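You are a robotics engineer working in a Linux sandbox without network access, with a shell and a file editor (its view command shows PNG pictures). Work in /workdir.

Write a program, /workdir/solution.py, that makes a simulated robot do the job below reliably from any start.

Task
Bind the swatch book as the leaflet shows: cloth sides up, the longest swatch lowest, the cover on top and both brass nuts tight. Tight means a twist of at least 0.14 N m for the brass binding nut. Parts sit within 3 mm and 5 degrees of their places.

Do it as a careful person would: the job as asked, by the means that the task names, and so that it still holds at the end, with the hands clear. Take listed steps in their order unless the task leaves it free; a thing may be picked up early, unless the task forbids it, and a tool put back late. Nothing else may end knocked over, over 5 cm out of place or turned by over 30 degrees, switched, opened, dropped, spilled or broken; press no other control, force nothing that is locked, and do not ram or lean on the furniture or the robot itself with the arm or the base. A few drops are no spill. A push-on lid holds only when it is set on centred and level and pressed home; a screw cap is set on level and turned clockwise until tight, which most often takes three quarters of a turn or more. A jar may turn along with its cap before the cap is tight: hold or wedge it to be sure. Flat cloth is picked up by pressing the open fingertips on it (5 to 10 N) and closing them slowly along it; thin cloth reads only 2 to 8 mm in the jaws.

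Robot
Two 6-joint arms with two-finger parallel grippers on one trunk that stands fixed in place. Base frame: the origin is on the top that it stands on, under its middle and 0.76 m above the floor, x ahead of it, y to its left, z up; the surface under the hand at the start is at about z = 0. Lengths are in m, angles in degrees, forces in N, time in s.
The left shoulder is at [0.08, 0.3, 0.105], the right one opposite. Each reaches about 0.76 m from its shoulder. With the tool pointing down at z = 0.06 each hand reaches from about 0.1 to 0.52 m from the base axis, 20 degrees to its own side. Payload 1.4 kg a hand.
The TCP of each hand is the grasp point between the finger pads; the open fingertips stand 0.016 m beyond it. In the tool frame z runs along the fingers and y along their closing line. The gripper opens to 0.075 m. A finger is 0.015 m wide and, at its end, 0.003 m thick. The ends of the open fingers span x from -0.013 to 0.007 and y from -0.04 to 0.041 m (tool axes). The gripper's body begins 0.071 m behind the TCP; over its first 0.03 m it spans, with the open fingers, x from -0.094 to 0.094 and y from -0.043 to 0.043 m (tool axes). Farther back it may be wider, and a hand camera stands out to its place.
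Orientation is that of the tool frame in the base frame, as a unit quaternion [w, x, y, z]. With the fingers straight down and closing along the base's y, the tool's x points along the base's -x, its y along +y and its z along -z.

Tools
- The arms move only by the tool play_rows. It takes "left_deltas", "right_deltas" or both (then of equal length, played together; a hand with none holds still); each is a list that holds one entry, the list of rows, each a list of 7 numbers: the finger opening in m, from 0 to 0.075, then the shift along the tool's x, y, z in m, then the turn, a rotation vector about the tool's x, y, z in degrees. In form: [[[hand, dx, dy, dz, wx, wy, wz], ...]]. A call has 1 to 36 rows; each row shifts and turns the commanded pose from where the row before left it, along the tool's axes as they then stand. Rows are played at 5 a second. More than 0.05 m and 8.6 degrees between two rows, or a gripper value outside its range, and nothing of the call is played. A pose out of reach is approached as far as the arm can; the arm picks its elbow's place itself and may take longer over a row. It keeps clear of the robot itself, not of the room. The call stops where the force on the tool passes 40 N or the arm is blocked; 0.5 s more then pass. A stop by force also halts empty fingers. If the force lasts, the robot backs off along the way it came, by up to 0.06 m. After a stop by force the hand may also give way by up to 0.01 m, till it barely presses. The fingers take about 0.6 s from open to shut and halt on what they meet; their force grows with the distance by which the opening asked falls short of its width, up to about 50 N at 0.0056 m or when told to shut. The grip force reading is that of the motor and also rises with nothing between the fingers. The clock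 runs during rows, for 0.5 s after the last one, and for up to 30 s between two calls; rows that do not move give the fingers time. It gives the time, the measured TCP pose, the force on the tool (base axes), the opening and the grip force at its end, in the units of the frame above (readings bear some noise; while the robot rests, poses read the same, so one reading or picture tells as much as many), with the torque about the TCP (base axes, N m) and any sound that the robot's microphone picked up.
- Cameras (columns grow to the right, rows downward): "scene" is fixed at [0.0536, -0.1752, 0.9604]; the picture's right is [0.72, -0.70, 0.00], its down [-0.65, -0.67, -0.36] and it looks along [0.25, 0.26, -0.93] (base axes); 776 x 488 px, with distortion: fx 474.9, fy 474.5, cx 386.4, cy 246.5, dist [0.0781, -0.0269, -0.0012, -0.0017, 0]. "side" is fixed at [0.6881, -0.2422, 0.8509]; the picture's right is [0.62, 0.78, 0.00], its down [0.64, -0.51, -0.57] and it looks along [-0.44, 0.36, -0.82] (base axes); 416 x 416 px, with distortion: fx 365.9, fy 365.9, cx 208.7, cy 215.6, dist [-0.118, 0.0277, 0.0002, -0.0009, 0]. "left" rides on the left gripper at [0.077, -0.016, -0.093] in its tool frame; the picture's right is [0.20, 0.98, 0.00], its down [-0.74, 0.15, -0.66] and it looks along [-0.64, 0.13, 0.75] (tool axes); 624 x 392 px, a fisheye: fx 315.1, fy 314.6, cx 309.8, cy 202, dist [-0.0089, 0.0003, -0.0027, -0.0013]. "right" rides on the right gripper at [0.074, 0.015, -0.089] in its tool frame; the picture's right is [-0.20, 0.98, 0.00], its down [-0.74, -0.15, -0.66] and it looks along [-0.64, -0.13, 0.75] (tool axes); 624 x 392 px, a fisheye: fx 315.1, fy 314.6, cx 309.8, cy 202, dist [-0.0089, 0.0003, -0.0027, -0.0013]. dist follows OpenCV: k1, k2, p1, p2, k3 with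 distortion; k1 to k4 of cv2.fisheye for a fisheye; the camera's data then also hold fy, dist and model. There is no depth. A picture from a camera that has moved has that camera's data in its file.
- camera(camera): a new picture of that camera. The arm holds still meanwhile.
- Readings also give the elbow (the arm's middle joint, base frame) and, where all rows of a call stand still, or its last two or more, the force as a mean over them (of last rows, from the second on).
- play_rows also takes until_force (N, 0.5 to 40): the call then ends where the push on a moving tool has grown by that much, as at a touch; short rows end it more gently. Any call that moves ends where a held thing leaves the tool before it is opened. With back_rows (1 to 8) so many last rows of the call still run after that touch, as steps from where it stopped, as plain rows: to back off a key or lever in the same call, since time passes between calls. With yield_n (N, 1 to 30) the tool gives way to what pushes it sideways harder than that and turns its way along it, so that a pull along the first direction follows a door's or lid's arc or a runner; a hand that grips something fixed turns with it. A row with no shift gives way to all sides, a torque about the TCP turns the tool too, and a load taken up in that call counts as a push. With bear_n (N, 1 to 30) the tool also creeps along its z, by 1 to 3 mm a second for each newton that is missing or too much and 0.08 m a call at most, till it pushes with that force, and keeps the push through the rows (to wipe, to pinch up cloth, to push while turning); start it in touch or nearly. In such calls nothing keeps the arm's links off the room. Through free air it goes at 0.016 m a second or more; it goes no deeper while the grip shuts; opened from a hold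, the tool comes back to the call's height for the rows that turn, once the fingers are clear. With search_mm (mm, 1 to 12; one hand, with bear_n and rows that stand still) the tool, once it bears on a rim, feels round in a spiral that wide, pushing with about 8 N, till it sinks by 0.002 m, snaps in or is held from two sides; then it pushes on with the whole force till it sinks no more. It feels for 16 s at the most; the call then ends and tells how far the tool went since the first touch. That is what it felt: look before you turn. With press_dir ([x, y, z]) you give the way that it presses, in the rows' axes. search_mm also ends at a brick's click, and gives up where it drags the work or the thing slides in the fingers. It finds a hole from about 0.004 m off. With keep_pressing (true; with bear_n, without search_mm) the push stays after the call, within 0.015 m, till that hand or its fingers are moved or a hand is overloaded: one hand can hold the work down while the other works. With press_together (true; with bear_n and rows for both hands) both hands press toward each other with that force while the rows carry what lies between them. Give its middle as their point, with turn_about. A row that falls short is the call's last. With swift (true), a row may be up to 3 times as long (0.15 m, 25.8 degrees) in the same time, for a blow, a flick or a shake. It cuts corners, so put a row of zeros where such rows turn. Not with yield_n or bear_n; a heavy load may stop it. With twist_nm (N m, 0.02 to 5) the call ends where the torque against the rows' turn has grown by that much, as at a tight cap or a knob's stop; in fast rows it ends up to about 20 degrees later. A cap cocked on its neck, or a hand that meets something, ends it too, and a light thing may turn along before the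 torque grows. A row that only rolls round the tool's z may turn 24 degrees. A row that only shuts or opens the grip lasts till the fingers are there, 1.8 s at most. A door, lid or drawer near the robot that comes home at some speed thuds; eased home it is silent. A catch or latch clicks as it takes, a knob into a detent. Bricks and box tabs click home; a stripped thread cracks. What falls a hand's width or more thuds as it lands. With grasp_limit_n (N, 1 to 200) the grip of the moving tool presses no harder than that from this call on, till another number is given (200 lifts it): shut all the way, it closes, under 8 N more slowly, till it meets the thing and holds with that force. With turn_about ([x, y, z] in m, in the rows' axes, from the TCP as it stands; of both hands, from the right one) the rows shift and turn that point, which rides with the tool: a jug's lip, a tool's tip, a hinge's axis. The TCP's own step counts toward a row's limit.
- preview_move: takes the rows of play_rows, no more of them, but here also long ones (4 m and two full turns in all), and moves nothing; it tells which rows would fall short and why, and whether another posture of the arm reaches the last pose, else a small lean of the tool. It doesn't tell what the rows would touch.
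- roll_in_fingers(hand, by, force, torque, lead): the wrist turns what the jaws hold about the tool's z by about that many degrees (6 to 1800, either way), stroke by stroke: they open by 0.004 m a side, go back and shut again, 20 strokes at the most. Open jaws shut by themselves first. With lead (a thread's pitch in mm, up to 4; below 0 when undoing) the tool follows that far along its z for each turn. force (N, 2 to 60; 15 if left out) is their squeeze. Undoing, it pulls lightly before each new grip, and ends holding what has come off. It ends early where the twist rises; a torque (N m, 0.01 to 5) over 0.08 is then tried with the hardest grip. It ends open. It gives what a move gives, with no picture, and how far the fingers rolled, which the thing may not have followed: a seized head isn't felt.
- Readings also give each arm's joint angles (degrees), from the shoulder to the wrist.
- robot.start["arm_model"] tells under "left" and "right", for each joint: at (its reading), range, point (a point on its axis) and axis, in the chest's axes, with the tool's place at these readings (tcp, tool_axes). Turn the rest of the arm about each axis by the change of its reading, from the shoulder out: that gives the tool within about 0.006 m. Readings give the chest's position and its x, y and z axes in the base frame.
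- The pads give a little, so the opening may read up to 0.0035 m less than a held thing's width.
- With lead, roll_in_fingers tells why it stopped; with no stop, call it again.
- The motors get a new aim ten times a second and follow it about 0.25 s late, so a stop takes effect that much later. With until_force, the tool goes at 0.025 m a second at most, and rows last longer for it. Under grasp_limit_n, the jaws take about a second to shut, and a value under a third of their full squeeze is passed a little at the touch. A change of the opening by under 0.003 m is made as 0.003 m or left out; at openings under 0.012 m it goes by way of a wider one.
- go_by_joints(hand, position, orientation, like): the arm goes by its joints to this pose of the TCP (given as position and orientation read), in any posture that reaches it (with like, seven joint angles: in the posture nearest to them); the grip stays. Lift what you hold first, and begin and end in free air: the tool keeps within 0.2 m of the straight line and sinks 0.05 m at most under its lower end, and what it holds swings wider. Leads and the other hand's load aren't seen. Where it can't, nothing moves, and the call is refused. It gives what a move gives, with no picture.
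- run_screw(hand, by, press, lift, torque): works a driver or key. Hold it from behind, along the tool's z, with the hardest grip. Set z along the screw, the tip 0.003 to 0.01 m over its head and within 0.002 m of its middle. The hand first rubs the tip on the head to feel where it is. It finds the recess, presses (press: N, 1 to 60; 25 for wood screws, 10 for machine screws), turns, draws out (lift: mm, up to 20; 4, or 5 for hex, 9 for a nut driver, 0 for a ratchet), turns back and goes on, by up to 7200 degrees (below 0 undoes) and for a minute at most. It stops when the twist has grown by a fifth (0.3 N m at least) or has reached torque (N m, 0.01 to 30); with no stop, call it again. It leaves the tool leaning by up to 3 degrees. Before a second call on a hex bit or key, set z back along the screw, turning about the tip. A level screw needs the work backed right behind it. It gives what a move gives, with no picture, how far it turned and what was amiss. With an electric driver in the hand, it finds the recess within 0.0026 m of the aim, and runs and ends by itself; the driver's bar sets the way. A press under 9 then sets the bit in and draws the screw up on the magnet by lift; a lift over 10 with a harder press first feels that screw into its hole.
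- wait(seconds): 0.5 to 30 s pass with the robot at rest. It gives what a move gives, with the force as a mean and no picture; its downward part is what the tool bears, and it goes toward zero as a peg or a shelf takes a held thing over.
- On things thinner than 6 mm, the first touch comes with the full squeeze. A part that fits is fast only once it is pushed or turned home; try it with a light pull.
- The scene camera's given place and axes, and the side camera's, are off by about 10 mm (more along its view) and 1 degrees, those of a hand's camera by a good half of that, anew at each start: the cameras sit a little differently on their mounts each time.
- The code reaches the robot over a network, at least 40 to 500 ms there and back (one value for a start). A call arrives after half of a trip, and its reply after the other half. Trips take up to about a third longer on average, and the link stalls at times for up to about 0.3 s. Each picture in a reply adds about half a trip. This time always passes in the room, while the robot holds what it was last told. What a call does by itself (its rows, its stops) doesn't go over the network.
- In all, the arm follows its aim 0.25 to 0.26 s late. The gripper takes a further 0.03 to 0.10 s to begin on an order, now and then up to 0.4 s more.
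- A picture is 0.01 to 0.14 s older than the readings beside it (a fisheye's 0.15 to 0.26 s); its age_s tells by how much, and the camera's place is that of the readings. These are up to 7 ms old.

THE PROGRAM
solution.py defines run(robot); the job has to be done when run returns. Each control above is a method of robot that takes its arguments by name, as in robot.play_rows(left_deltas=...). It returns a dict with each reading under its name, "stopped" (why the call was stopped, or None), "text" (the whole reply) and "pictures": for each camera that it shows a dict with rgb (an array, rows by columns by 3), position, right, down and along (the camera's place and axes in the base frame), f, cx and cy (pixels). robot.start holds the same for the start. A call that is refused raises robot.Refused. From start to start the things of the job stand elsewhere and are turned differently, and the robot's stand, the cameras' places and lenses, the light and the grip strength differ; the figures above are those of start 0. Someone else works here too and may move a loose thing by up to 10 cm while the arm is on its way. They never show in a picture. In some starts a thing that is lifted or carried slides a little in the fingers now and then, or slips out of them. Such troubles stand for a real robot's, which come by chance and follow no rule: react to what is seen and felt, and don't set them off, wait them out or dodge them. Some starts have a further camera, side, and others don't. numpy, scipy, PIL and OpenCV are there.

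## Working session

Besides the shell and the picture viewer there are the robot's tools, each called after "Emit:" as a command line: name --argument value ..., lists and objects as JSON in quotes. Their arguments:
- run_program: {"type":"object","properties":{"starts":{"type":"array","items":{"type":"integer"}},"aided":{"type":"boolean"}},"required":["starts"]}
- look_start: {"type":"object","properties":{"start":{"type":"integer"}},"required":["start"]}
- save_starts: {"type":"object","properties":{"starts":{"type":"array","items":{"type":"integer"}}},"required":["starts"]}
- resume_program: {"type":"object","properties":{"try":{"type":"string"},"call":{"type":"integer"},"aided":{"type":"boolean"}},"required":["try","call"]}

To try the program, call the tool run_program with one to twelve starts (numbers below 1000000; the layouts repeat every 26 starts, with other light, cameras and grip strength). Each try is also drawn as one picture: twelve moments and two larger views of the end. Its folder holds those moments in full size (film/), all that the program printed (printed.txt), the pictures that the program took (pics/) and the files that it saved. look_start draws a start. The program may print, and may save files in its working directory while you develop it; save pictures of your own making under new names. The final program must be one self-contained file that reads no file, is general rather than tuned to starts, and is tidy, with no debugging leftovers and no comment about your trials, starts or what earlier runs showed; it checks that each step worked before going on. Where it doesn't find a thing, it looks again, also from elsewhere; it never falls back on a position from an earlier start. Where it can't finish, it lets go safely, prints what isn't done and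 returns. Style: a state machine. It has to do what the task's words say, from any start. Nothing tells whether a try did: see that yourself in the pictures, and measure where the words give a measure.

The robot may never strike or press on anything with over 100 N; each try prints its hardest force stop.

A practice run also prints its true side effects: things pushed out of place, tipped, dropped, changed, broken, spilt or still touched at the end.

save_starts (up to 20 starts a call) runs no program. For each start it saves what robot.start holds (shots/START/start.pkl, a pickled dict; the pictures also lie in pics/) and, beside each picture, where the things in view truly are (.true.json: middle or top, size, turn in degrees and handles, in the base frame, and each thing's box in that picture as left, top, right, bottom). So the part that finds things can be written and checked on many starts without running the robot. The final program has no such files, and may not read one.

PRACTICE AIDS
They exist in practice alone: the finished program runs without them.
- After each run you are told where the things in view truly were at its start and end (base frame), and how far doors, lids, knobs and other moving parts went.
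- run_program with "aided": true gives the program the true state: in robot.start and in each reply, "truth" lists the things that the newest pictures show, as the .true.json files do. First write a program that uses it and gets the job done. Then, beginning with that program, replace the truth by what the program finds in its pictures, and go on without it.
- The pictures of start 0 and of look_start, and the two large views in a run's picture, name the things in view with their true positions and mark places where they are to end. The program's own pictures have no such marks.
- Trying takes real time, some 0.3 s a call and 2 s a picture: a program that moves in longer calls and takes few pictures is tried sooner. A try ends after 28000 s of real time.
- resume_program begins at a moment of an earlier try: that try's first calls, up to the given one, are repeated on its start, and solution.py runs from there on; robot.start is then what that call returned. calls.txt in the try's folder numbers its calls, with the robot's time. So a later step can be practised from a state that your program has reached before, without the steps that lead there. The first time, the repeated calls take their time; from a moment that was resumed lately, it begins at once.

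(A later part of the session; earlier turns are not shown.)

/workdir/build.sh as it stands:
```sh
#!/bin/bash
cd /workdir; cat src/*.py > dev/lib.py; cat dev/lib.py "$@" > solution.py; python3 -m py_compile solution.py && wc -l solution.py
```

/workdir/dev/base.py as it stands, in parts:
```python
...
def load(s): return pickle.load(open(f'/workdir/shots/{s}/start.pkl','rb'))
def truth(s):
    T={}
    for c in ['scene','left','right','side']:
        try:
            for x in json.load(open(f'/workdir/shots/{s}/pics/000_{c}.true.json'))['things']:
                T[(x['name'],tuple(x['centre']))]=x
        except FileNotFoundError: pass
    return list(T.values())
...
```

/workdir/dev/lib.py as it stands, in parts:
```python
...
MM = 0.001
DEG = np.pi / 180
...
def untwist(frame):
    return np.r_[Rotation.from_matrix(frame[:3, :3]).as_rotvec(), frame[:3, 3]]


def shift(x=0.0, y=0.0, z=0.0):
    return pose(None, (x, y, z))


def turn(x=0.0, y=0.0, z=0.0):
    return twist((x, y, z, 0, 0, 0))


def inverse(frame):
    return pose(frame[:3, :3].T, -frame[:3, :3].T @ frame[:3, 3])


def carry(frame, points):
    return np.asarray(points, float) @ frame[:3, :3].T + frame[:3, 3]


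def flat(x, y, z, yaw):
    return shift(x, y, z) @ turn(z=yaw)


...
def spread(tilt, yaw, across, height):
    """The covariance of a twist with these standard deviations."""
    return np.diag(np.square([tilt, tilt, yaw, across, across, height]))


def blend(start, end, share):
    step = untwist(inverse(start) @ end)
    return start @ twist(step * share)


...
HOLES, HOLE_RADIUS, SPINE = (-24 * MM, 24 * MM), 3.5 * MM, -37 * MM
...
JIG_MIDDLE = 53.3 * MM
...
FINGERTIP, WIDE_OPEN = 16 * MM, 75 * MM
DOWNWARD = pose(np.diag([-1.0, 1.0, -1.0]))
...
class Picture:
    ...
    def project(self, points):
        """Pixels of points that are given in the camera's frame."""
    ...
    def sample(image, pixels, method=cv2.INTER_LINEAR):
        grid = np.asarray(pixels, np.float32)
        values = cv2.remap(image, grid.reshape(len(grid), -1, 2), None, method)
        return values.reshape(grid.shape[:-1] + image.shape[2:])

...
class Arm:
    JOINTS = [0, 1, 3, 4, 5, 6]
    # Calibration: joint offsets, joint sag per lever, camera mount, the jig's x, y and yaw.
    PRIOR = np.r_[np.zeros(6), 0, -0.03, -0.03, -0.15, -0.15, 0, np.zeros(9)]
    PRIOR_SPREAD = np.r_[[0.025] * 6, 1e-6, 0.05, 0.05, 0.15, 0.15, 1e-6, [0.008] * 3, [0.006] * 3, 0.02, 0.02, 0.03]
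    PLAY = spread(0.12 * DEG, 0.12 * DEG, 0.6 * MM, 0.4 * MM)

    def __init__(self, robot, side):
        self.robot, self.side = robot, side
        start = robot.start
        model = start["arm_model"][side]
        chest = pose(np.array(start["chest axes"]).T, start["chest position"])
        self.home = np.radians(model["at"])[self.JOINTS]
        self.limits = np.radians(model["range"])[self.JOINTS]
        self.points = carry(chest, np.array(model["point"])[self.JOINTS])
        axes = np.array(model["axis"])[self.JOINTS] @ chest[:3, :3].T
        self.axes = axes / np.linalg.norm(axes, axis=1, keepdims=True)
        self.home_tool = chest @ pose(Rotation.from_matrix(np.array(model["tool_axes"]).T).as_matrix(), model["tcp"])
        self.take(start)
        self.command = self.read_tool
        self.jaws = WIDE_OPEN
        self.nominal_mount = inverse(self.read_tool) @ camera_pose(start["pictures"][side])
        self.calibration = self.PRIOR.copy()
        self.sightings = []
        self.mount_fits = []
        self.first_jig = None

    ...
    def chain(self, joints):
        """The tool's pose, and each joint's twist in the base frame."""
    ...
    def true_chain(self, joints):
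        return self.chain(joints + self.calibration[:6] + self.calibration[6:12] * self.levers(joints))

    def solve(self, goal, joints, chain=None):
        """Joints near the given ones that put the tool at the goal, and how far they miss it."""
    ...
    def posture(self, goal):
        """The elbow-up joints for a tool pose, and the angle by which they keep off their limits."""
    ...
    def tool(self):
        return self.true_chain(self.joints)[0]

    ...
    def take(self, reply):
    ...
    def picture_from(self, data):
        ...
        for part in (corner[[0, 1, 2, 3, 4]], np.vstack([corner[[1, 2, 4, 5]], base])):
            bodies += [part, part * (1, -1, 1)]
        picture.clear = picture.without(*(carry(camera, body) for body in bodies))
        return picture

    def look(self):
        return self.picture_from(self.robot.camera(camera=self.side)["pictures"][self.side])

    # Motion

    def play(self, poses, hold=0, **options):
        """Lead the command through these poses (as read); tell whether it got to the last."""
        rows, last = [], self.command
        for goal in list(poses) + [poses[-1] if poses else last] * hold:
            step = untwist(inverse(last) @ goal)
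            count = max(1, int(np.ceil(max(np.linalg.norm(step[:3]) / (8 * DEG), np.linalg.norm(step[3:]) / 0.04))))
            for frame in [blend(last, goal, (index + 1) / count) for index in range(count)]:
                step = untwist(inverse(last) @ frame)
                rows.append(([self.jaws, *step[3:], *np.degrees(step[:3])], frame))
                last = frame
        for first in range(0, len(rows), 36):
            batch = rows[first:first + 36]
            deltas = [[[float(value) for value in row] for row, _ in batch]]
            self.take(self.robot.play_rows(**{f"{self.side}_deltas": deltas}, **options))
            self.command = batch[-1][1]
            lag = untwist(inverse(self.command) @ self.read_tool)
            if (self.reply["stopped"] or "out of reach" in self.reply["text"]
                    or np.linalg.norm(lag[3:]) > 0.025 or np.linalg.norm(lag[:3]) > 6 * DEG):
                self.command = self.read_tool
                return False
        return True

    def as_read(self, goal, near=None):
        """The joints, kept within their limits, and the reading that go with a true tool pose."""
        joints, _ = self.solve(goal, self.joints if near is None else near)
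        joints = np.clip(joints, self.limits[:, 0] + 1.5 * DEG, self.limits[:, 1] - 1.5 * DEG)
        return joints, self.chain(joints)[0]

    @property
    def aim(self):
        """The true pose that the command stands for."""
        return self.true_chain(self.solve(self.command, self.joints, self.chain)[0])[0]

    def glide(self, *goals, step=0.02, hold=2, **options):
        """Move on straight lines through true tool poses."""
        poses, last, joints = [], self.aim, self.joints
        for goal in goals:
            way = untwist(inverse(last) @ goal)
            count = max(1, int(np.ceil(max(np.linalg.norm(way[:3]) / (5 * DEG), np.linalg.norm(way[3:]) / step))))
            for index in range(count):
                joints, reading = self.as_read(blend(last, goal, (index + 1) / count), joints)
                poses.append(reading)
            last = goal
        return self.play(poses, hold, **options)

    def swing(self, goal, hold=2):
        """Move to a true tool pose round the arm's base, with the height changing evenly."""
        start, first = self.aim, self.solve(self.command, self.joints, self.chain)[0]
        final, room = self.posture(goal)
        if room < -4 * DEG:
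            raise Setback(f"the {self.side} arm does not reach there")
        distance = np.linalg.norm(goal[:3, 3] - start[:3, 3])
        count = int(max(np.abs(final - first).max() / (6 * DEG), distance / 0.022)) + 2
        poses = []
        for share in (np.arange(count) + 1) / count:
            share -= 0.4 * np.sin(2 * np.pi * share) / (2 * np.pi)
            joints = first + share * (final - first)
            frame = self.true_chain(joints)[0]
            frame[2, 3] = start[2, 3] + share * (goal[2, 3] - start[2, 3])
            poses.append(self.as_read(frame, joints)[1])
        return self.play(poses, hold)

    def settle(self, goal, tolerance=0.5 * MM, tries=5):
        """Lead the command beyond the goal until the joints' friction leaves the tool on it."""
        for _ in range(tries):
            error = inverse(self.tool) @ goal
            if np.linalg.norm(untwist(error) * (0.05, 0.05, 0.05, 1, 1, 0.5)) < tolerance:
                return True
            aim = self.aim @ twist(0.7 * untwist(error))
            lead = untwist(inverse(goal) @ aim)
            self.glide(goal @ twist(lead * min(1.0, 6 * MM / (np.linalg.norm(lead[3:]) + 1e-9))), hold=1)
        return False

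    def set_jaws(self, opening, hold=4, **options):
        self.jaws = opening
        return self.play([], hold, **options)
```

```bash
cd /workdir; ls -l --time-style=full-iso runs/008_start*/log.pkl | awk '{print $7,$9}'; head -22 runs/008_start4/printed.txt | cut -c1-220; python3 - <<'E'
import pickle,json
s=pickle.load(open('/workdir/shots/4/start.pkl','rb'))
print(s['left_position'],s['left_orientation'],s['left_joint angles']); print({k:v for k,v in s['pictures']['left'].items() if k!='rgb'})
print(s['arm_model']['left'])
E
```

```text
10:07:37.124293217 runs/008_start0/log.pkl
10:08:14.630675471 runs/008_start1/log.pkl
10:07:45.264511271 runs/008_start2/log.pkl
10:08:21.815140093 runs/008_start26/log.pkl
10:07:59.195753431 runs/008_start3/log.pkl
10:08:22.011045661 runs/008_start4/log.pkl
10:08:39.558504325 runs/008_start5/log.pkl
10:08:45.162339021 runs/008_start6/log.pkl
16 2 [ 0.18 -0.52  0.5  -0.41  0.16 -0.08] | [ 0.   -0.39  0.47 -0.44 -0.03 -0.66] []
2 2 2 [ 0.   -0.55  0.42  0.27  0.21  0.15] | [ 0.06 -0.26  0.39 -0.03  0.18 -0.11] []
0 1 4 [ 0.   -0.55  0.42  0.27  0.21  0.15] | [ 0.07 -0.23  0.36 -0.04  0.18 -0.1 ] []
0.5 1 2 [ 0.03 -0.43  0.24  0.28  0.36  0.16] | [-0.03 -0.34  0.47 -0.2   0.18 -0.32] []
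0.1 1 2 [ 0.05 -0.32  0.19  0.31  0.47  0.18] | [ 0.06 -0.43  0.53 -0.08  0.28 -0.23] []
0.1 1 0 [ 0.16 -0.08 -0.06  0.43  0.57  0.29] | [ 0.24 -0.2   0.32  0.02  0.37 -0.05] []
0.1 1 0 [ 0.11  0.02 -0.18  0.47  0.33  0.34] | [ 0.16 -0.21  0.27 -0.03  0.23  0.12] []
-0.3 1 2 [-0.06  0.3  -0.44  0.18  0.14  0.07] | [-0.12  0.01  0.11 -0.27 -0.06 -0.16] []
-0.3 1 2 [-0.19  0.41 -0.54  0.02 -0.07 -0.06] | [-0.24  0.04  0.02 -0.4  -0.25 -0.27] []
-0.3 1 2 [-0.45  0.34 -0.57  0.06 -0.31 -0.32] | [-0.22  0.01  0.   -0.55 -0.43 -0.35] []
-0.1 1 2 [-0.32  0.38 -0.5  -0.12 -0.3  -0.18] | [-0.28  0.18 -0.19 -0.28 -0.5  -0.41] []
-2 1 2 [-0.19  0.33 -0.75  0.12 -0.21 -0.29] | [-0.44  0.06 -0.02 -0.43 -0.67 -0.59] []
-2 8 0 [-0.36  0.36 -0.47 -0.21 -0.24 -0.25] | [-0.12 -0.07 -0.02 -0.35 -0.33 -0.26] []
0 1 2 [-0.37  0.35 -0.45 -0.21 -0.24 -0.16] | [-0.12 -0.05 -0.04 -0.35 -0.33 -0.26] []
2 1 0 [ 0.33  0.02 -0.05  0.29  0.41  0.22] | [ 0.11 -0.52  0.5   0.23  0.    0.21] []
0 1 2 [ 0.25  0.04 -0.19  0.31  0.54  0.15] | [ 0.07 -0.49  0.46  0.13 -0.01  0.17] []
[ 1.2  1.2  1.2 -1.2 -1.2 -1.2] 2 1 [ 0.09  0.55 -0.22 -0.15 -0.13 -0.21] | [ 0.23  0.11  0.36 -0.21 -0.33 -0.17] []
[-1.2 -1.2 -1.2  1.2  1.2  1.2] 2 1 [-0.23 -0.33 -0.53  0.29  0.3  -0.07] | [-0.33 -0.25 -0.3   0.31  0.05 -0.07] []
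[1.2 1.2 1.2 1.2 1.2 1.2] 2 1 [ 0.09  0.56 -0.27  0.42  0.16  0.34] | [-0.04  0.14  0.29  0.19 -0.02  0.1 ] []
[ 1.2  1.2 -1.2  1.2  1.2 -1.2] 2 1 [ 0.04  0.54 -0.67  0.44  0.27 -0.25] | [ 0.13  0.2  -0.14  0.26  0.19 -0.17] []
16 2 [-0.34  1.11 -1.71  0.79 -0.37 -0.03] | [-0.26  0.09 -0.11  0.   -0.33  0.16] []
2 2 2 [ 0.    0.36 -1.79  1.48  0.39  0.3 ] | [ 0.19 -0.61  0.52  0.1   0.23  0.23] []
[0.3966, 0.2962, 0.1173] [-0.008, 0.0, 1.0, -0.003] [0.4, 25.2, 0.0, 75.7, 80.1, 89.6, 0.3]
{'position': array([0.3202, 0.2825, 0.2123]), 'right': array([-0.2034,  0.9791, -0.0038]), 'down': array([0.7492, 0.1582, 0.6431]), 'along': array([ 0.6302,  0.1281, -0.7657]), 'f': 315.1, 'cx': 309.8, 'cy': 202.0, 'fy': 314.6, 'dist': array([-0.0089,  0.0003, -0.0027, -0.0013]), 'model': 'fisheye', 'age_s': 0.216}
{'at': [0.39, 25.2, 0.0, 75.65, 80.08, 89.63, 0.35], 'range': [[-148.0, 173.0], [-88.0, 118.0], [0.0, 0.0], [2.0, 175.0], [-88.0, 88.0], [2.0, 178.0], [-118.0, 118.0]], 'point': [[0.06, 0.3, -0.0409], [0.08, 0.2998, 0.0], [0.08, 0.2998, 0.0], [0.1924, 0.2991, 0.2389], [0.4443, 0.2974, 0.2517], [0.4826, 0.2972, 0.1771], [0.4425, 0.2972, 0.1424]], 'axis': [[0.0, 0.0, -1.0], [0.0067, 1.0, 0.0], [0.0, 0.0, 0.0], [0.0067, 1.0, 0.0], [0.0067, 1.0, 0.0], [0.9998, -0.0067, -0.0163], [0.0163, 0.0063, 0.9998]], 'slides': [False, False, False, False, False, False, False], 'tcp': [0.3964, 0.2964, 0.0122], 'tool_axes': [[-0.9999, 0.0006, 0.0163], [0.0005, 1.0, -0.0063], [-0.0163, -0.0063, -0.9998]]}
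```

```bash
cd /workdir; cat > dev/fr.py <<'E'
import sys,pickle; sys.path.insert(0,'dev')
from lib import *
import matplotlib
E
python3 -c "import matplotlib" ; cat > dev/fr.py <<'E'
import sys,pickle; sys.path.insert(0,'dev')
from lib import *
np.set_printoptions(precision=2, suppress=True, linewidth=200)
class R: pass
r=R(); r.start=pickle.load(open('shots/4/start.pkl','rb'))
log=pickle.load(open('runs/008_start4/log.pkl','rb'))
A=Arm(r,'left'); print(np.degrees(log[20][0][0]))
A=Arm(r,'right')
for i in range(1,36):
    qc,q=log[i][0][1],log[i][1][1]; pc,p=log[i-1][0][1],log[i-1][1][1]
    print(log[i][2:4],'cmd',np.degrees(qc-pc)[:2],'moved',np.degrees(q-p),'xyz cmd',(A.chain(qc)[0]-A.chain(pc)[0])[:3,3]*1e3,'moved',(A.chain(q)[0]-A.chain(p)[0])[:3,3]*1e3, 'err', (A.chain(q)[0]-A.chain(qc)[0])[:3,3]*1e3)
E
python3 dev/fr.py
```

```text
[ 31.04  43.85  47.98  87.02  90.01 -18.97]
(2, 2) cmd [ 2. -2.] moved [ 1.95 -2.13  2.08  1.59  1.79  1.45] xyz cmd [-17.27  -4.01   1.66] moved [-15.9  -3.3   1.5] err [1.24 0.98 0.49]
(1, 4) cmd [0. 0.] moved [-0.01 -0.03  0.03  0.    0.   -0.01] xyz cmd [0. 0. 0.] moved [-0.1 -0.1  0. ] err [1.14 0.88 0.49]
(1, 2) cmd [ 0.5 -0.5] moved [ 0.6  -0.39  0.39  0.66  0.51  0.72] xyz cmd [-4.21 -1.16  0.44] moved [-4.6 -0.8  0.6] err [0.75 1.23 0.65]
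(1, 2) cmd [ 0.1 -0.1] moved [ 0.01 -0.02  0.04 -0.02 -0.    0.01] xyz cmd [-0.84 -0.24  0.09] moved [-0.1 -0.  -0.1] err [1.49 1.47 0.47]
(1, 0) cmd [ 0.1 -0.1] moved [-0.07 -0.32  0.31  0.    0.   -0.07] xyz cmd [-0.83 -0.24  0.09] moved [-1.2 -0.9 -0.1] err [1.12 0.81 0.28]
(1, 0) cmd [ 0.1 -0.1] moved [ 0.18 -0.09  0.15  0.15  0.25 -0.07] xyz cmd [-0.83 -0.24  0.09] moved [-1.  -0.6 -0. ] err [0.95 0.46 0.19]
(1, 2) cmd [-0.3  0.3] moved [-0.02  0.08 -0.14 -0.06 -0.01 -0.02] xyz cmd [ 2.5   0.72 -0.27] moved [0.8 0.3 0.2] err [-0.75  0.03  0.65]
(1, 2) cmd [-0.3  0.3] moved [-0.18  0.27 -0.21 -0.17 -0.12 -0.19] xyz cmd [ 2.52  0.7  -0.26] moved [ 1.7  0.3 -0.3] err [-1.57 -0.37  0.62]
(1, 2) cmd [-0.3  0.3] moved [-0.32  0.33 -0.29 -0.15 -0.12 -0.22] xyz cmd [ 2.54  0.68 -0.26] moved [ 2.1 -0.1 -0.2] err [-2.01 -1.15  0.68]
(1, 2) cmd [-0.1  0.1] moved [-0.03 -0.08  0.1  -0.37 -0.03 -0.04] xyz cmd [ 0.85  0.22 -0.09] moved [ 1.   0.4 -0.4] err [-1.85 -0.97  0.37]
(1, 2) cmd [-2.  2.] moved [-1.84  2.12 -2.18 -1.85 -1.82 -1.81] xyz cmd [17.34  3.91 -1.65] moved [17.3  4.3 -1.3] err [-1.89 -0.58  0.72]
(8, 0) cmd [-2.  2.] moved [-2.32  2.13 -2.   -2.08 -2.34 -2.34] xyz cmd [17.96  2.87 -1.49] moved [18.4  2.6 -2.3] err [-1.45 -0.85 -0.1 ]
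(1, 2) cmd [0. 0.] moved [ 0.01 -0.02  0.02 -0.    0.    0.01] xyz cmd [0. 0. 0.] moved [-0.1 -0.  -0. ] err [-1.55 -0.85 -0.1 ]
(1, 0) cmd [ 2. -2.] moved [ 1.77 -1.53  1.46  1.41  1.67  1.53] xyz cmd [-17.96  -2.87   1.49] moved [-13.1  -1.3   1.5] err [ 3.31  0.72 -0.08]
(1, 2) cmd [0. 0.] moved [ 0.04 -0.02  0.04  0.1   0.02  0.04] xyz cmd [0. 0. 0.] moved [-0.6 -0.1 -0. ] err [ 2.71  0.62 -0.08]
(2, 1) cmd [1.2 1.2] moved [ 1.05  0.6   1.3  -0.85 -0.89 -0.86] xyz cmd [ -2.22   7.31 -10.21] moved [-3.7  5.3 -8.1] err [ 1.23 -1.38  2.02]
(2, 1) cmd [-1.2 -1.2] moved [-0.65 -0.84 -0.54  0.68  0.83  1.1 ] xyz cmd [ 2.22 -7.31 10.21] moved [ 0.5 -4.5  5.9] err [-0.49  1.42 -2.28]
(2, 1) cmd [1.2 1.2] moved [0.91 0.81 0.61 1.31 1.27 1.02] xyz cmd [-10.3   -2.15  -7.37] moved [-7.8 -2.7 -3.7] err [2.01 0.87 1.39]
(2, 1) cmd [1.2 1.2] moved [ 1.04  1.14 -0.77  1.13  0.99 -0.93] xyz cmd [1.5  1.1  1.72] moved [-0.3  0.5  0.2] err [ 0.21  0.26 -0.13]
(16, 2) cmd [-5.27 31.08] moved [ -4.89  31.19 -40.37   4.66  -1.68   6.8 ] xyz cmd [146.93  40.57  -1.6 ] moved [146.3  40.8  -1.2] err [-0.42  0.5   0.27]
(2, 2) cmd [ 2. -2.] moved [ 1.55 -1.3   1.38  1.9   1.44  1.93] xyz cmd [-18.12   2.25   6.77] moved [-15.1   2.    4.6] err [ 2.6   0.25 -1.9 ]
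(1, 4) cmd [0. 0.] moved [0. 0. 0. 0. 0. 0.] xyz cmd [0. 0. 0.] moved [0. 0. 0.] err [ 2.6   0.25 -1.9 ]
(1, 2) cmd [ 0.5 -0.5] moved [ 0.57 -0.89  1.1   0.22  0.71  0.59] xyz cmd [-4.49  0.39  1.72] moved [-5.6 -0.1  1.7] err [ 1.49 -0.24 -1.92]
(1, 2) cmd [ 0.1 -0.1] moved [ 0.01  0.09 -0.12  0.14  0.01 -0.14] xyz cmd [-0.9   0.07  0.34] moved [-0.  -0.1 -0. ] err [ 2.38 -0.42 -2.26]
(1, 0) cmd [ 0.1 -0.1] moved [ 0.11 -0.33  0.36 -0.02 -0.    0.11] xyz cmd [-0.89  0.07  0.35] moved [-1.5  0.2  0.6] err [ 1.78 -0.28 -2.01]
(1, 0) cmd [ 0.1 -0.1] moved [ 0.14 -0.07  0.09  0.08  0.34  0.3 ] xyz cmd [-0.89  0.07  0.35] moved [-0.7 -0.2  0.3] err [ 1.97 -0.55 -2.05]
(1, 2) cmd [-0.3  0.3] moved [-0.15 -0.04 -0.22  0.03 -0.12 -0.16] xyz cmd [ 2.68 -0.2  -1.04] moved [ 0.9 -0.4  1. ] err [ 0.19 -0.74 -0.02]
(1, 2) cmd [-0.3  0.3] moved [-0.18  0.18 -0.19  0.03 -0.34 -0.18] xyz cmd [ 2.69 -0.23 -1.03] moved [ 0.7  0.  -0.5] err [-1.8  -0.52  0.52]
(1, 2) cmd [-0.3  0.3] moved [-0.24  0.24 -0.25 -0.56 -0.15 -0.15] xyz cmd [ 2.7  -0.25 -1.03] moved [ 3.5  0.1 -1. ] err [-1.   -0.17  0.55]
(1, 2) cmd [-0.1  0.1] moved [ 0.01  0.01 -0.01  0.   -0.    0.01] xyz cmd [ 0.9  -0.09 -0.34] moved [-0.   0.1 -0. ] err [-1.9   0.02  0.89]
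(1, 2) cmd [-2.  2.] moved [-2.27  2.1  -2.2  -1.82 -2.13 -2.13] xyz cmd [18.14 -2.36 -6.75] moved [18.6 -3.6 -6.5] err [-1.45 -1.22  1.14]
(8, 0) cmd [-2.  2.] moved [-1.95  2.09 -2.01 -2.02 -1.94 -2.06] xyz cmd [18.34 -3.47 -6.56] moved [18.4 -3.3 -7.1] err [-1.38 -1.05  0.6 ]
(1, 2) cmd [0. 0.] moved [ 0.03  0.01  0.05 -0.06  0.    0.03] xyz cmd [0. 0. 0.] moved [ 0.   0.2 -0.3] err [-1.38 -0.85  0.3 ]
(1, 0) cmd [ 2. -2.] moved [ 1.6  -1.52  1.95  1.55  1.47  1.45] xyz cmd [-18.34   3.47   6.56] moved [-15.8   2.7   3.3] err [ 1.15 -1.62 -2.96]
(1, 2) cmd [0. 0.] moved [ 0.09  0.08 -0.07  0.09  0.13  0.09] xyz cmd [0. 0. 0.] moved [-0.2  0.2 -0.1] err [ 0.95 -1.42 -3.06]Traceback (most recent call last):
  File "<string>", line 1, in <module>
    import matplotlib
ModuleNotFoundError: No module named 'matplotlib'
```

```bash
cd /workdir; cat > dev/plan0.py <<'E'
import sys,pickle; sys.path.insert(0,'dev')
from lib import *
from base import load, truth
class R: pass
jy={}
for s in range(26):
    T=truth(s); hood=[x for x in T if 'hood nut' in x['name'] or 'louver' in x['name']]
    jy[s]=hood[0]['centre'][:2] if hood else None
print(jy)
E
python3 dev/plan0.py; cat dev/reach.py; cat dev/geo.py | head -30
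```

```text
{0: [0.23, -0.41], 1: [0.5, -0.39], 2: [0.5, -0.39], 3: [0.5, -0.39], 4: [0.23, -0.41], 5: [0.23, -0.41], 6: [0.23, -0.41], 7: [0.5, -0.39], 8: [0.23, -0.41], 9: [0.23, -0.41], 10: [0.5, -0.39], 11: [0.5, -0.44], 12: [0.23, -0.41], 13: [0.23, -0.41], 14: [0.5, -0.39], 15: [0.5, -0.44], 16: [0.5, -0.39], 17: [0.5, -0.39], 18: [0.5, -0.39], 19: [0.5, -0.39], 20: [0.23, -0.41], 21: [0.23, -0.41], 22: [0.23, -0.41], 23: [0.5, -0.39], 24: [0.5, -0.39], 25: None}
from base import *
for s in range(26):
    st=load(s); K={k:Kin(st,k) for k in ('left','right')}; out=[]
    for x in truth(s):
        if 'canvas' in x['name'] or 'cover'==x['name'].split()[-1]:
            c=np.array(x['centre']); L=x['size'][0]; u=np.array([np.cos(np.radians(x['yaw'])),np.sin(np.radians(x['yaw'])),0])
            side='left' if x['name'].split()[0] in('beige','green','red','orange') else 'right'
            r=[]
            for flip,g in ((180,0.04),(0,0.04),(0,0.06)):
                p=c+u*(g-L/2)+[0,0,0.01]
                q,e=K[side].ik(p,down(x['yaw']+flip)); q=np.degrees(q); q[5]=(q[5]+180)%360-180
                bad=(q<np.degrees(K[side].rng[:,0]))|(q>np.degrees(K[side].rng[:,1]))
                r.append(f"{q[5]:4.0f}"+('!' if bad[:5].any() or e>1e-3 else ' '))
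            out.append(x['name'][:4]+''.join(r[:2]))
    print(f'{s:2d}','|'.join(out))
st=load(0); K={k:Kin(st,k) for k in ('left','right')}
for jy in (0.01,0.06,0.16,0.19):
  for side in K:
    for yaw in (90,-90):
        q,e=K[side].ik(np.array([0.28,jy+0.05,0.05]),down(yaw)); print(jy,side,yaw,np.degrees(q).round(),round(e,4))
exec(open('cal3.py').read().split("prev=None")[0])
k,g=pickle.load(open('cal3.pkl','rb'))
def eye(l):
    p=l['r']['pictures']['left']; R,t=camRT(p); Rt=R@Rm.T; pt=t-b0-Rt@m0
    q=K.ik(pt,Rt,np.radians(l['last']['left_joint angles'])[[0,1,3,4,5,6]])[0]
    x,B,J=K.fk(q); c=x+B@np.array([-0.04,0,-0.12]); lev=(J[:3]+np.cross(J[3:].T,c-x).T)[2]
    x,B,_=K.fk(q+k[:6]+k[12:18]*lev); return p,B@Rot.from_rotvec(k[6:9]).as_matrix()@Rm,x+B@(m0+k[9:12])
T={x['name'].split()[0] if 'canvas' in x['name'] else x['name']:x for x in truth(0)}
def plate(g,L):
    h1,h2,r,w,dl=g
    S=rect(0,L+dl,-w,w,0,30,14)+[circ((h1,0,0),r,20),circ((h2,0,0),r,20)]
    return np.vstack([s[0] for s in S]),np.vstack([s[1] for s in S])
tiles=[]
for l in L:
    if l['side']=='left' and 'last' in l and l['tag'] in('rack','jig'):
        p,R,t=eye(l); I=lab(p)
        for name in ('beige','red','orange','green','swatch book cover'):
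            x=T[name]; Lx=x['size'][0]; Ro=yawR(x['yaw']); to=np.array(x['centre'])+[0,0,.002]-Ro[:,0]*Lx/2
            u=proj_cam(p,(np.array([[0,0,0],[.06,0,0]])@Ro.T+to-t)@R)
            if (u[:,0]>20).all() and (u[:,0]<600).all() and (u[:,1]>10).all() and (u[:,1]<250).all() and np.linalg.norm(to-t)<0.2:
                xs=np.arange(-.02,.18,.0004); ys=np.arange(.045,-.045,-.0004); X=np.stack(np.broadcast_arrays(xs[None],ys[:,None],0.),-1)
                uv=proj_cam(p,(X@Ro.T+to-t)@R).astype(np.float32); o=cv2.remap(p['rgb'],uv[...,0],uv[...,1],cv2.INTER_CUBIC)
                for a in range(0,180,10): cv2.line(o,(int((a+20)/.4),0),(int((a+20)/.4),12 if a%50==0 else 6),(255,255,0))
                tiles.append(o); print(name,l['tag'],np.linalg.norm(to-t).round(3))
tiles=tiles[-9:]; tiles+=[tiles[0]*0]*(-len(tiles)%3)
cv2.imwrite('../v/a.png',np.vstack([np.hstack(tiles[i:i+3]) for i in range(0,len(tiles),3)])[...,::-1])
```

```bash
cd /workdir; cat > dev/plan0.py <<'E'
import sys,pickle; sys.path.insert(0,'dev')
from lib import *
from base import load, truth
class R: pass
order='blue beige green yellow red grey teal orange cover'.split()
def pitched(x, depth, back, pitch): return shift(x,0,-depth) @ turn(z=np.pi*back) @ DOWNWARD @ turn(y=pitch*DEG) @ shift(z=-FINGERTIP)
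for s in range(26):
    T=truth(s); r=R(); r.start=load(s); A={k:Arm(r,k) for k in ('left','right')}
    rest=[x['centre'][1] for x in T if 'beige' in x['name'] or 'green' in x['name']]
    jy=0.06 if np.mean(rest)<0.345 else 0.16
    if s==25: jy=.01
    if s in (11,15): jy=.19
    J=flat(.28,jy+JIG_MIDDLE,0,-90*DEG); out=[]
    for n in order:
        x=[x for x in T if (n+' canvas' in x['name'] or n=='cover' and 'book cover' in x['name'])]
        if not x: out.append('?'.ljust(14)); continue
        x=x[0]; L=x['size'][0]; P=flat(*x['centre'][:2],.017,x['yaw']*DEG)@shift(-L/2-SPINE); o=[]
        for side in A:
            for back in (0,1):
                for pitch in (0,-15,15,-28,28):
                    g=pitched(SPINE+L/2,.008,back,pitch)
                    if all(A[side].posture(F@g)[1]>3*DEG for F in (P,shift(z=.05)@P,J@shift(z=.07),J@shift(z=.02))):
                        o.append(side[0]+'SR'[back]+(str(pitch) if pitch else '')); break
        out.append(','.join(o).ljust(14))
    print('%2d %.2f'%(s,jy),'|'.join(out))
E
python3 dev/plan0.py
```

```text
 0 0.06 lS-28,rR      |lS15          |lS            |lS-15,rR-15   |lS            |rR-15         |lS-15,rR-15   |lS,lR28       |lS,lR28,rR-28 
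 1 0.16 lS-15,rR-28   |lS,lR         |lS,lR         |lS-15,rR-28   |lS,lR         |lS-15,rR-28   |lS-15,rR-28   |lS,lR         |lS,lR         
 2 0.16 lS-15,rR-28   |lS,lR         |lS,lR         |lS,rR-28      |lS,lR         |lS-28,rR-28   |lS-15,rR-28   |lS,lR         |lS,lR,rR-28   
 3 0.16 lS-15,rR-28   |lR            |lS,lR         |lS-15,rR-28   |lR            |lS-28,rR-28   |lS-15,rR-28   |lS15,lR       |lS,lR,rR-28   
 4 0.06 lS-28,rR      |lS            |lS            |lS,rR-15      |lS            |rR-15         |lS-15,rR-15   |lS,lR28       |lS,lR28,rR-28 
 5 0.06 lS-28,rR      |lS            |lS            |lS-15,rR-15   |lS            |rR-15         |lS-28,rR-15   |lS,lR28       |lS,lR28,rR-28 
 6 0.06 rR            |lS            |lS            |lS-15,rR-15   |lS            |rR-15         |lS-28,rR-15   |lS,lR28       |lS-15,rR-15   
 7 0.16 lS-15,rR-28   |lR            |lS15,lR       |lS,rR-28      |lR            |lS-15,rR-28   |lS-15,rR-28   |lS28,lR       |lS,lR         
 8 0.06 lS-28,rR      |lS            |lS            |lS-28,rR-15   |lS            |rR-15         |lS-28,rR-15   |lS,lR28       |lS,lR28       
 9 0.06 lS-28,rR      |lS            |lS            |lS-28,rR-15   |lS            |lS-28,rR-15   |lS-28,rR-15   |lS,lR28       |lS,rR-28      
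10 0.16 lS-15,rR-28   |lS15,lR       |lS,lR         |lS-15,rR-28   |lS,lR         |lS-15,rR-28   |lS-15,rR-28   |lS,lR         |lS,lR         
11 0.19 lS-28,rR-28   |lS,lR         |lS,lR         |lS-15,rR-28   |lS,lR         |rR-28         |lS-15         |lS,lR         |lS,lR         
12 0.06 rR            |lS            |lS            |lS-28,rR-15   |lS            |rR-15         |lS-28,rR-15   |lS,lR28       |lS-15,rR-15   
13 0.06 rR            |lS            |lS            |lS-28,rR-15   |lS            |rR-15         |lS-28,rR-15   |lS,lR28       |lS-15,rR-15   
14 0.16 lS-15,rR-28   |lS,lR         |lS,lR         |lS-15,rR-28   |lS,lR         |lS-15,rR-28   |lS-15,rR-28   |lS,lR         |lS,lR         
15 0.19 lS-28,rR-28   |lS15,lR       |lS,lR         |lS-15,rR-28   |lS15,lR       |rR-28         |lS-15         |lS,lR         |lS            
16 0.16 lS-15,rR-28   |lS15,lR       |lS,lR         |lS,rR-28      |lS,lR         |lS-28,rR-28   |lS-15,rR-28   |lS,lR         |lS,lR         
17 0.16 lS-15,rR-28   |lR            |lS,lR         |lS-15,rR-28   |lS15,lR       |lS-28,rR-28   |lS-15,rR-28   |lS,lR         |lS,lR15       
18 0.16 lS-15,rR-28   |lS,lR         |lS,lR         |lS,rR-28      |lS,lR         |lS-28,rR-28   |lS,rR-28      |lS,lR         |lS,lR         
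19 0.16 lS-15,rR-28   |lS,lR         |lS,lR         |lS-15,rR-28   |lS,lR         |lS-15,rR-28   |lS-15,rR-28   |lS,lR         |lS,lR         
20 0.06 rR            |lS            |lS            |lS-15,rR-15   |lS            |rR-15         |lS-28,rR-15   |lS,lR28       |lS,lR28,rR-15 
21 0.06 rR            |lS            |lS            |lS-28,rR-15   |lS            |rR-15         |lS-28,rR-15   |lS,lR28       |lS,lR28,rR-15 
22 0.06 rR            |lS            |lS            |lS-28,rR-15   |lS            |rR-15         |lS-28,rR-15   |lS,lR28       |lS-15,lR28,rR-15
23 0.16 lS-15,rR-28   |lS,lR         |lS,lR         |lS-15,rR-28   |lS,lR         |lS-15,rR-28   |lS-15,rR-28   |lS,lR         |lS,lR         
24 0.16 lS-15,rR-28   |lS,lR         |lS,lR         |lS,rR-28      |lS,lR         |lS-15,rR-28   |lS-15,rR-28   |lS,lR         |lS,lR         
25 0.01 rR            |lS,rR-28      |lS            |lS-28,rR      |lS            |rR            |lS-28,rR      |lS            |lS-15,rR      
```

```bash
cd /workdir; python3 - <<'E'
s=open('src/d_arm.py').read()
i=s.index('    # Motion\n')
s=s[:i]+'''    # Motion

    def play(self, poses, hold=0, **options):
        """Lead the command through these poses (as read); tell whether it got to the last."""
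        rows, last = [], self.command
        for goal in list(poses) + [poses[-1] if poses else last] * hold:
            step = untwist(inverse(last) @ goal)
            count = max(1, int(np.ceil(max(np.linalg.norm(step[:3]) / (8.4 * DEG), np.linalg.norm(step[3:]) / 0.045))))
            for frame in [blend(last, goal, (index + 1) / count) for index in range(count)]:
                step = untwist(inverse(last) @ frame)
                rows.append(([self.jaws, *step[3:], *np.degrees(step[:3])], frame))
                last = frame
        return all(self.play_rows([row for row, _ in batch], batch[-1][1], **options)
                   for batch in (rows[first:first + 36] for first in range(0, len(rows), 36)))

    def play_rows(self, rows, end, **options):
        deltas = [[[float(value) for value in row] for row in rows]]
        self.take(self.robot.play_rows(**{f"{self.side}_deltas": deltas}, **options))
        lag = untwist(inverse(end) @ self.read_tool)
        arrived = not (self.reply["stopped"] or "out of reach" in self.reply["text"]
                       or np.linalg.norm(lag[3:]) > 0.025 or np.linalg.norm(lag[:3]) > 6 * DEG)
        self.command = end if arrived else self.read_tool
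        return arrived

    def follow(self, path, hold=1, **options):
        """Move along a path of joints, leading each by what its friction would make it trail."""
        poses = []
        for last, joints in zip([self.joints] + path, path):
            lead = self.trim + self.FRICTION * np.clip((joints - last) / (0.1 * DEG), -1, 1)
            poses.append(self.chain(np.clip(joints + lead, *(self.limits + (DEG, -DEG)).T))[0])
        return self.play(poses, hold, **options)

    def retrim(self, joints):
        self.trim = np.clip(self.trim + 0.4 * (joints - self.joints), -1.5 * DEG, 1.5 * DEG)

    def straight(self, *goals, step=0.02):
        """The path of joints for straight lines through true tool poses."""
        path, last = [self.joints], self.tool
        for goal in goals:
            way = untwist(inverse(last) @ goal)
            count = max(1, int(np.ceil(max(np.linalg.norm(way[:3]) / (6 * DEG), np.linalg.norm(way[3:]) / step))))
            for index in range(count):
                path.append(self.solve(blend(last, goal, (index + 1) / count), path[-1])[0])
            last = goal
        return path[1:]

    def glide(self, *goals, step=0.02, hold=1, **options):
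        return self.follow(self.straight(*goals, step=step), hold, **options)

    def curve(self, first, final):
        """The path of joints round the arm's base, with the tool's height changing evenly."""
        start, goal = self.true_chain(first)[0], self.true_chain(final)[0]
        count = int(max(np.abs(final - first).max() / (6.5 * DEG), np.linalg.norm((goal - start)[:3, 3]) / 0.028)) + 2
        path = []
        for share in (np.arange(count) + 1) / count:
            share -= 0.3 * np.sin(2 * np.pi * share) / (2 * np.pi)
            joints = first + share * (final - first)
            frame = self.true_chain(joints)[0]
            frame[2, 3] = max(frame[2, 3], start[2, 3] + share * (goal[2, 3] - start[2, 3]))
            path.append(self.solve(frame, joints)[0])
        return path

    def swing(self, final, before=(), hold=2):
        """Move through free air to these joints, after straight lines through `before`."""
        path = self.straight(*before)
        arrived = self.follow(path + self.curve((path or [self.joints])[-1], final), hold)
        if arrived:
            self.retrim(final)
        return arrived

    def miss(self, goal):
        return np.linalg.norm(untwist(inverse(self.tool) @ goal) * (0.03, 0.03, 0.03, 1, 1, 0.5))

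    def settle(self, goal, tolerance=0.6 * MM, tries=4):
        """Nudge the tool, in free air, until it rests on the goal."""
        for _ in range(tries):
            if self.miss(goal) < tolerance:
                break
            path = self.straight(goal)
            if not self.follow(path):
                return False
            self.retrim(path[-1])
        return True

    def set_jaws(self, opening, **options):
        self.jaws = opening
        return self.play([], 1, **options)
'''
s=s.replace("    PLAY = spread(","    FRICTION = 0.2 * DEG\n    PLAY = spread(")
s=s.replace("        self.jaws = WIDE_OPEN\n","        self.trim = np.zeros(6)\n        self.jaws = WIDE_OPEN\n")
open('src/d_arm.py','w').write(s)
E
./build.sh
cat > dev/cover.py <<'E'
import sys,pickle; sys.path.insert(0,'dev')
from lib import *
from base import load
class R: pass
r=R(); r.start=load(0); A={k:Arm(r,k) for k in ('left','right')}
V=[('left',(-25,-20,95,85,90,-90)),('left',(10,-20,95,85,90,-80)),('left',(55,-10,85,85,90,-40)),('left',(15,-20,95,85,90,90)),('left',(0,-20,95,85,90,0)),('right',(0,-20,95,85,90,0)),('right',(-10,-20,95,85,90,80))]
tiles=[]
for op in (0.075,0.0):
  row=[]
  for side,q in V:
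    a=A[side]; a.joints=np.radians(q); a.opening=op; p=a.picture_from(r.start['pictures'][side])
    xs=np.arange(.65,0,-.0025); ys=np.arange(.65,-.45,-.0025); X=np.stack(np.broadcast_arrays(xs[:,None],ys[None],0.017),-1)
    c=carry(inverse(p.eye),X); m=p.sample(p.clear,p.project(c),cv2.INTER_NEAREST)*(c[...,2]>0)
    d=np.linalg.norm(c,axis=-1); res=d*d/p.eye[2,3]/315*1e3
    im=cv2.applyColorMap(np.clip((res-1)*128,0,255).astype(np.uint8),cv2.COLORMAP_JET)*m[...,None].astype(np.uint8)
    f=lambda x,y:(int((.65-y)/.0025),int((.65-x)/.0025))
    cv2.rectangle(im,f(.52,.55),f(.1,-.3),(255,255,255)); cv2.circle(im,f(*p.eye[:2,3]),4,(255,255,255)); cv2.putText(im,str(q),(3,15),0,.5,(255,255,255))
    if op: print(q,p.eye[:3,3].round(3),a.tool[:3,3].round(3))
    row.append(im)
  row.append(row[0]*0); tiles+=[np.hstack(row[:4]),np.hstack(row[4:])]
cv2.imwrite('v/a.png',np.vstack(tiles))
E
python3 dev/cover.py
```

```text
567 solution.py
(-25, -20, 95, 85, 90, -90) [0.178 0.488 0.329] [0.251 0.438 0.245]
(10, -20, 95, 85, 90, -80) [0.244 0.385 0.322] [0.288 0.304 0.242]
(55, -10, 85, 85, 90, -40) [0.199 0.215 0.312] [0.223 0.116 0.245]
(15, -20, 95, 85, 90, 90) [0.237 0.129 0.339] [0.272 0.198 0.245]
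(0, -20, 95, 85, 90, 0) [0.147 0.285 0.295] [0.25  0.3   0.231]
(0, -20, 95, 85, 90, 0) [ 0.152 -0.284  0.29 ] [ 0.25  -0.3    0.231]
(-10, -20, 95, 85, 90, 80) [ 0.275 -0.218  0.327] [ 0.288 -0.296  0.242]
```

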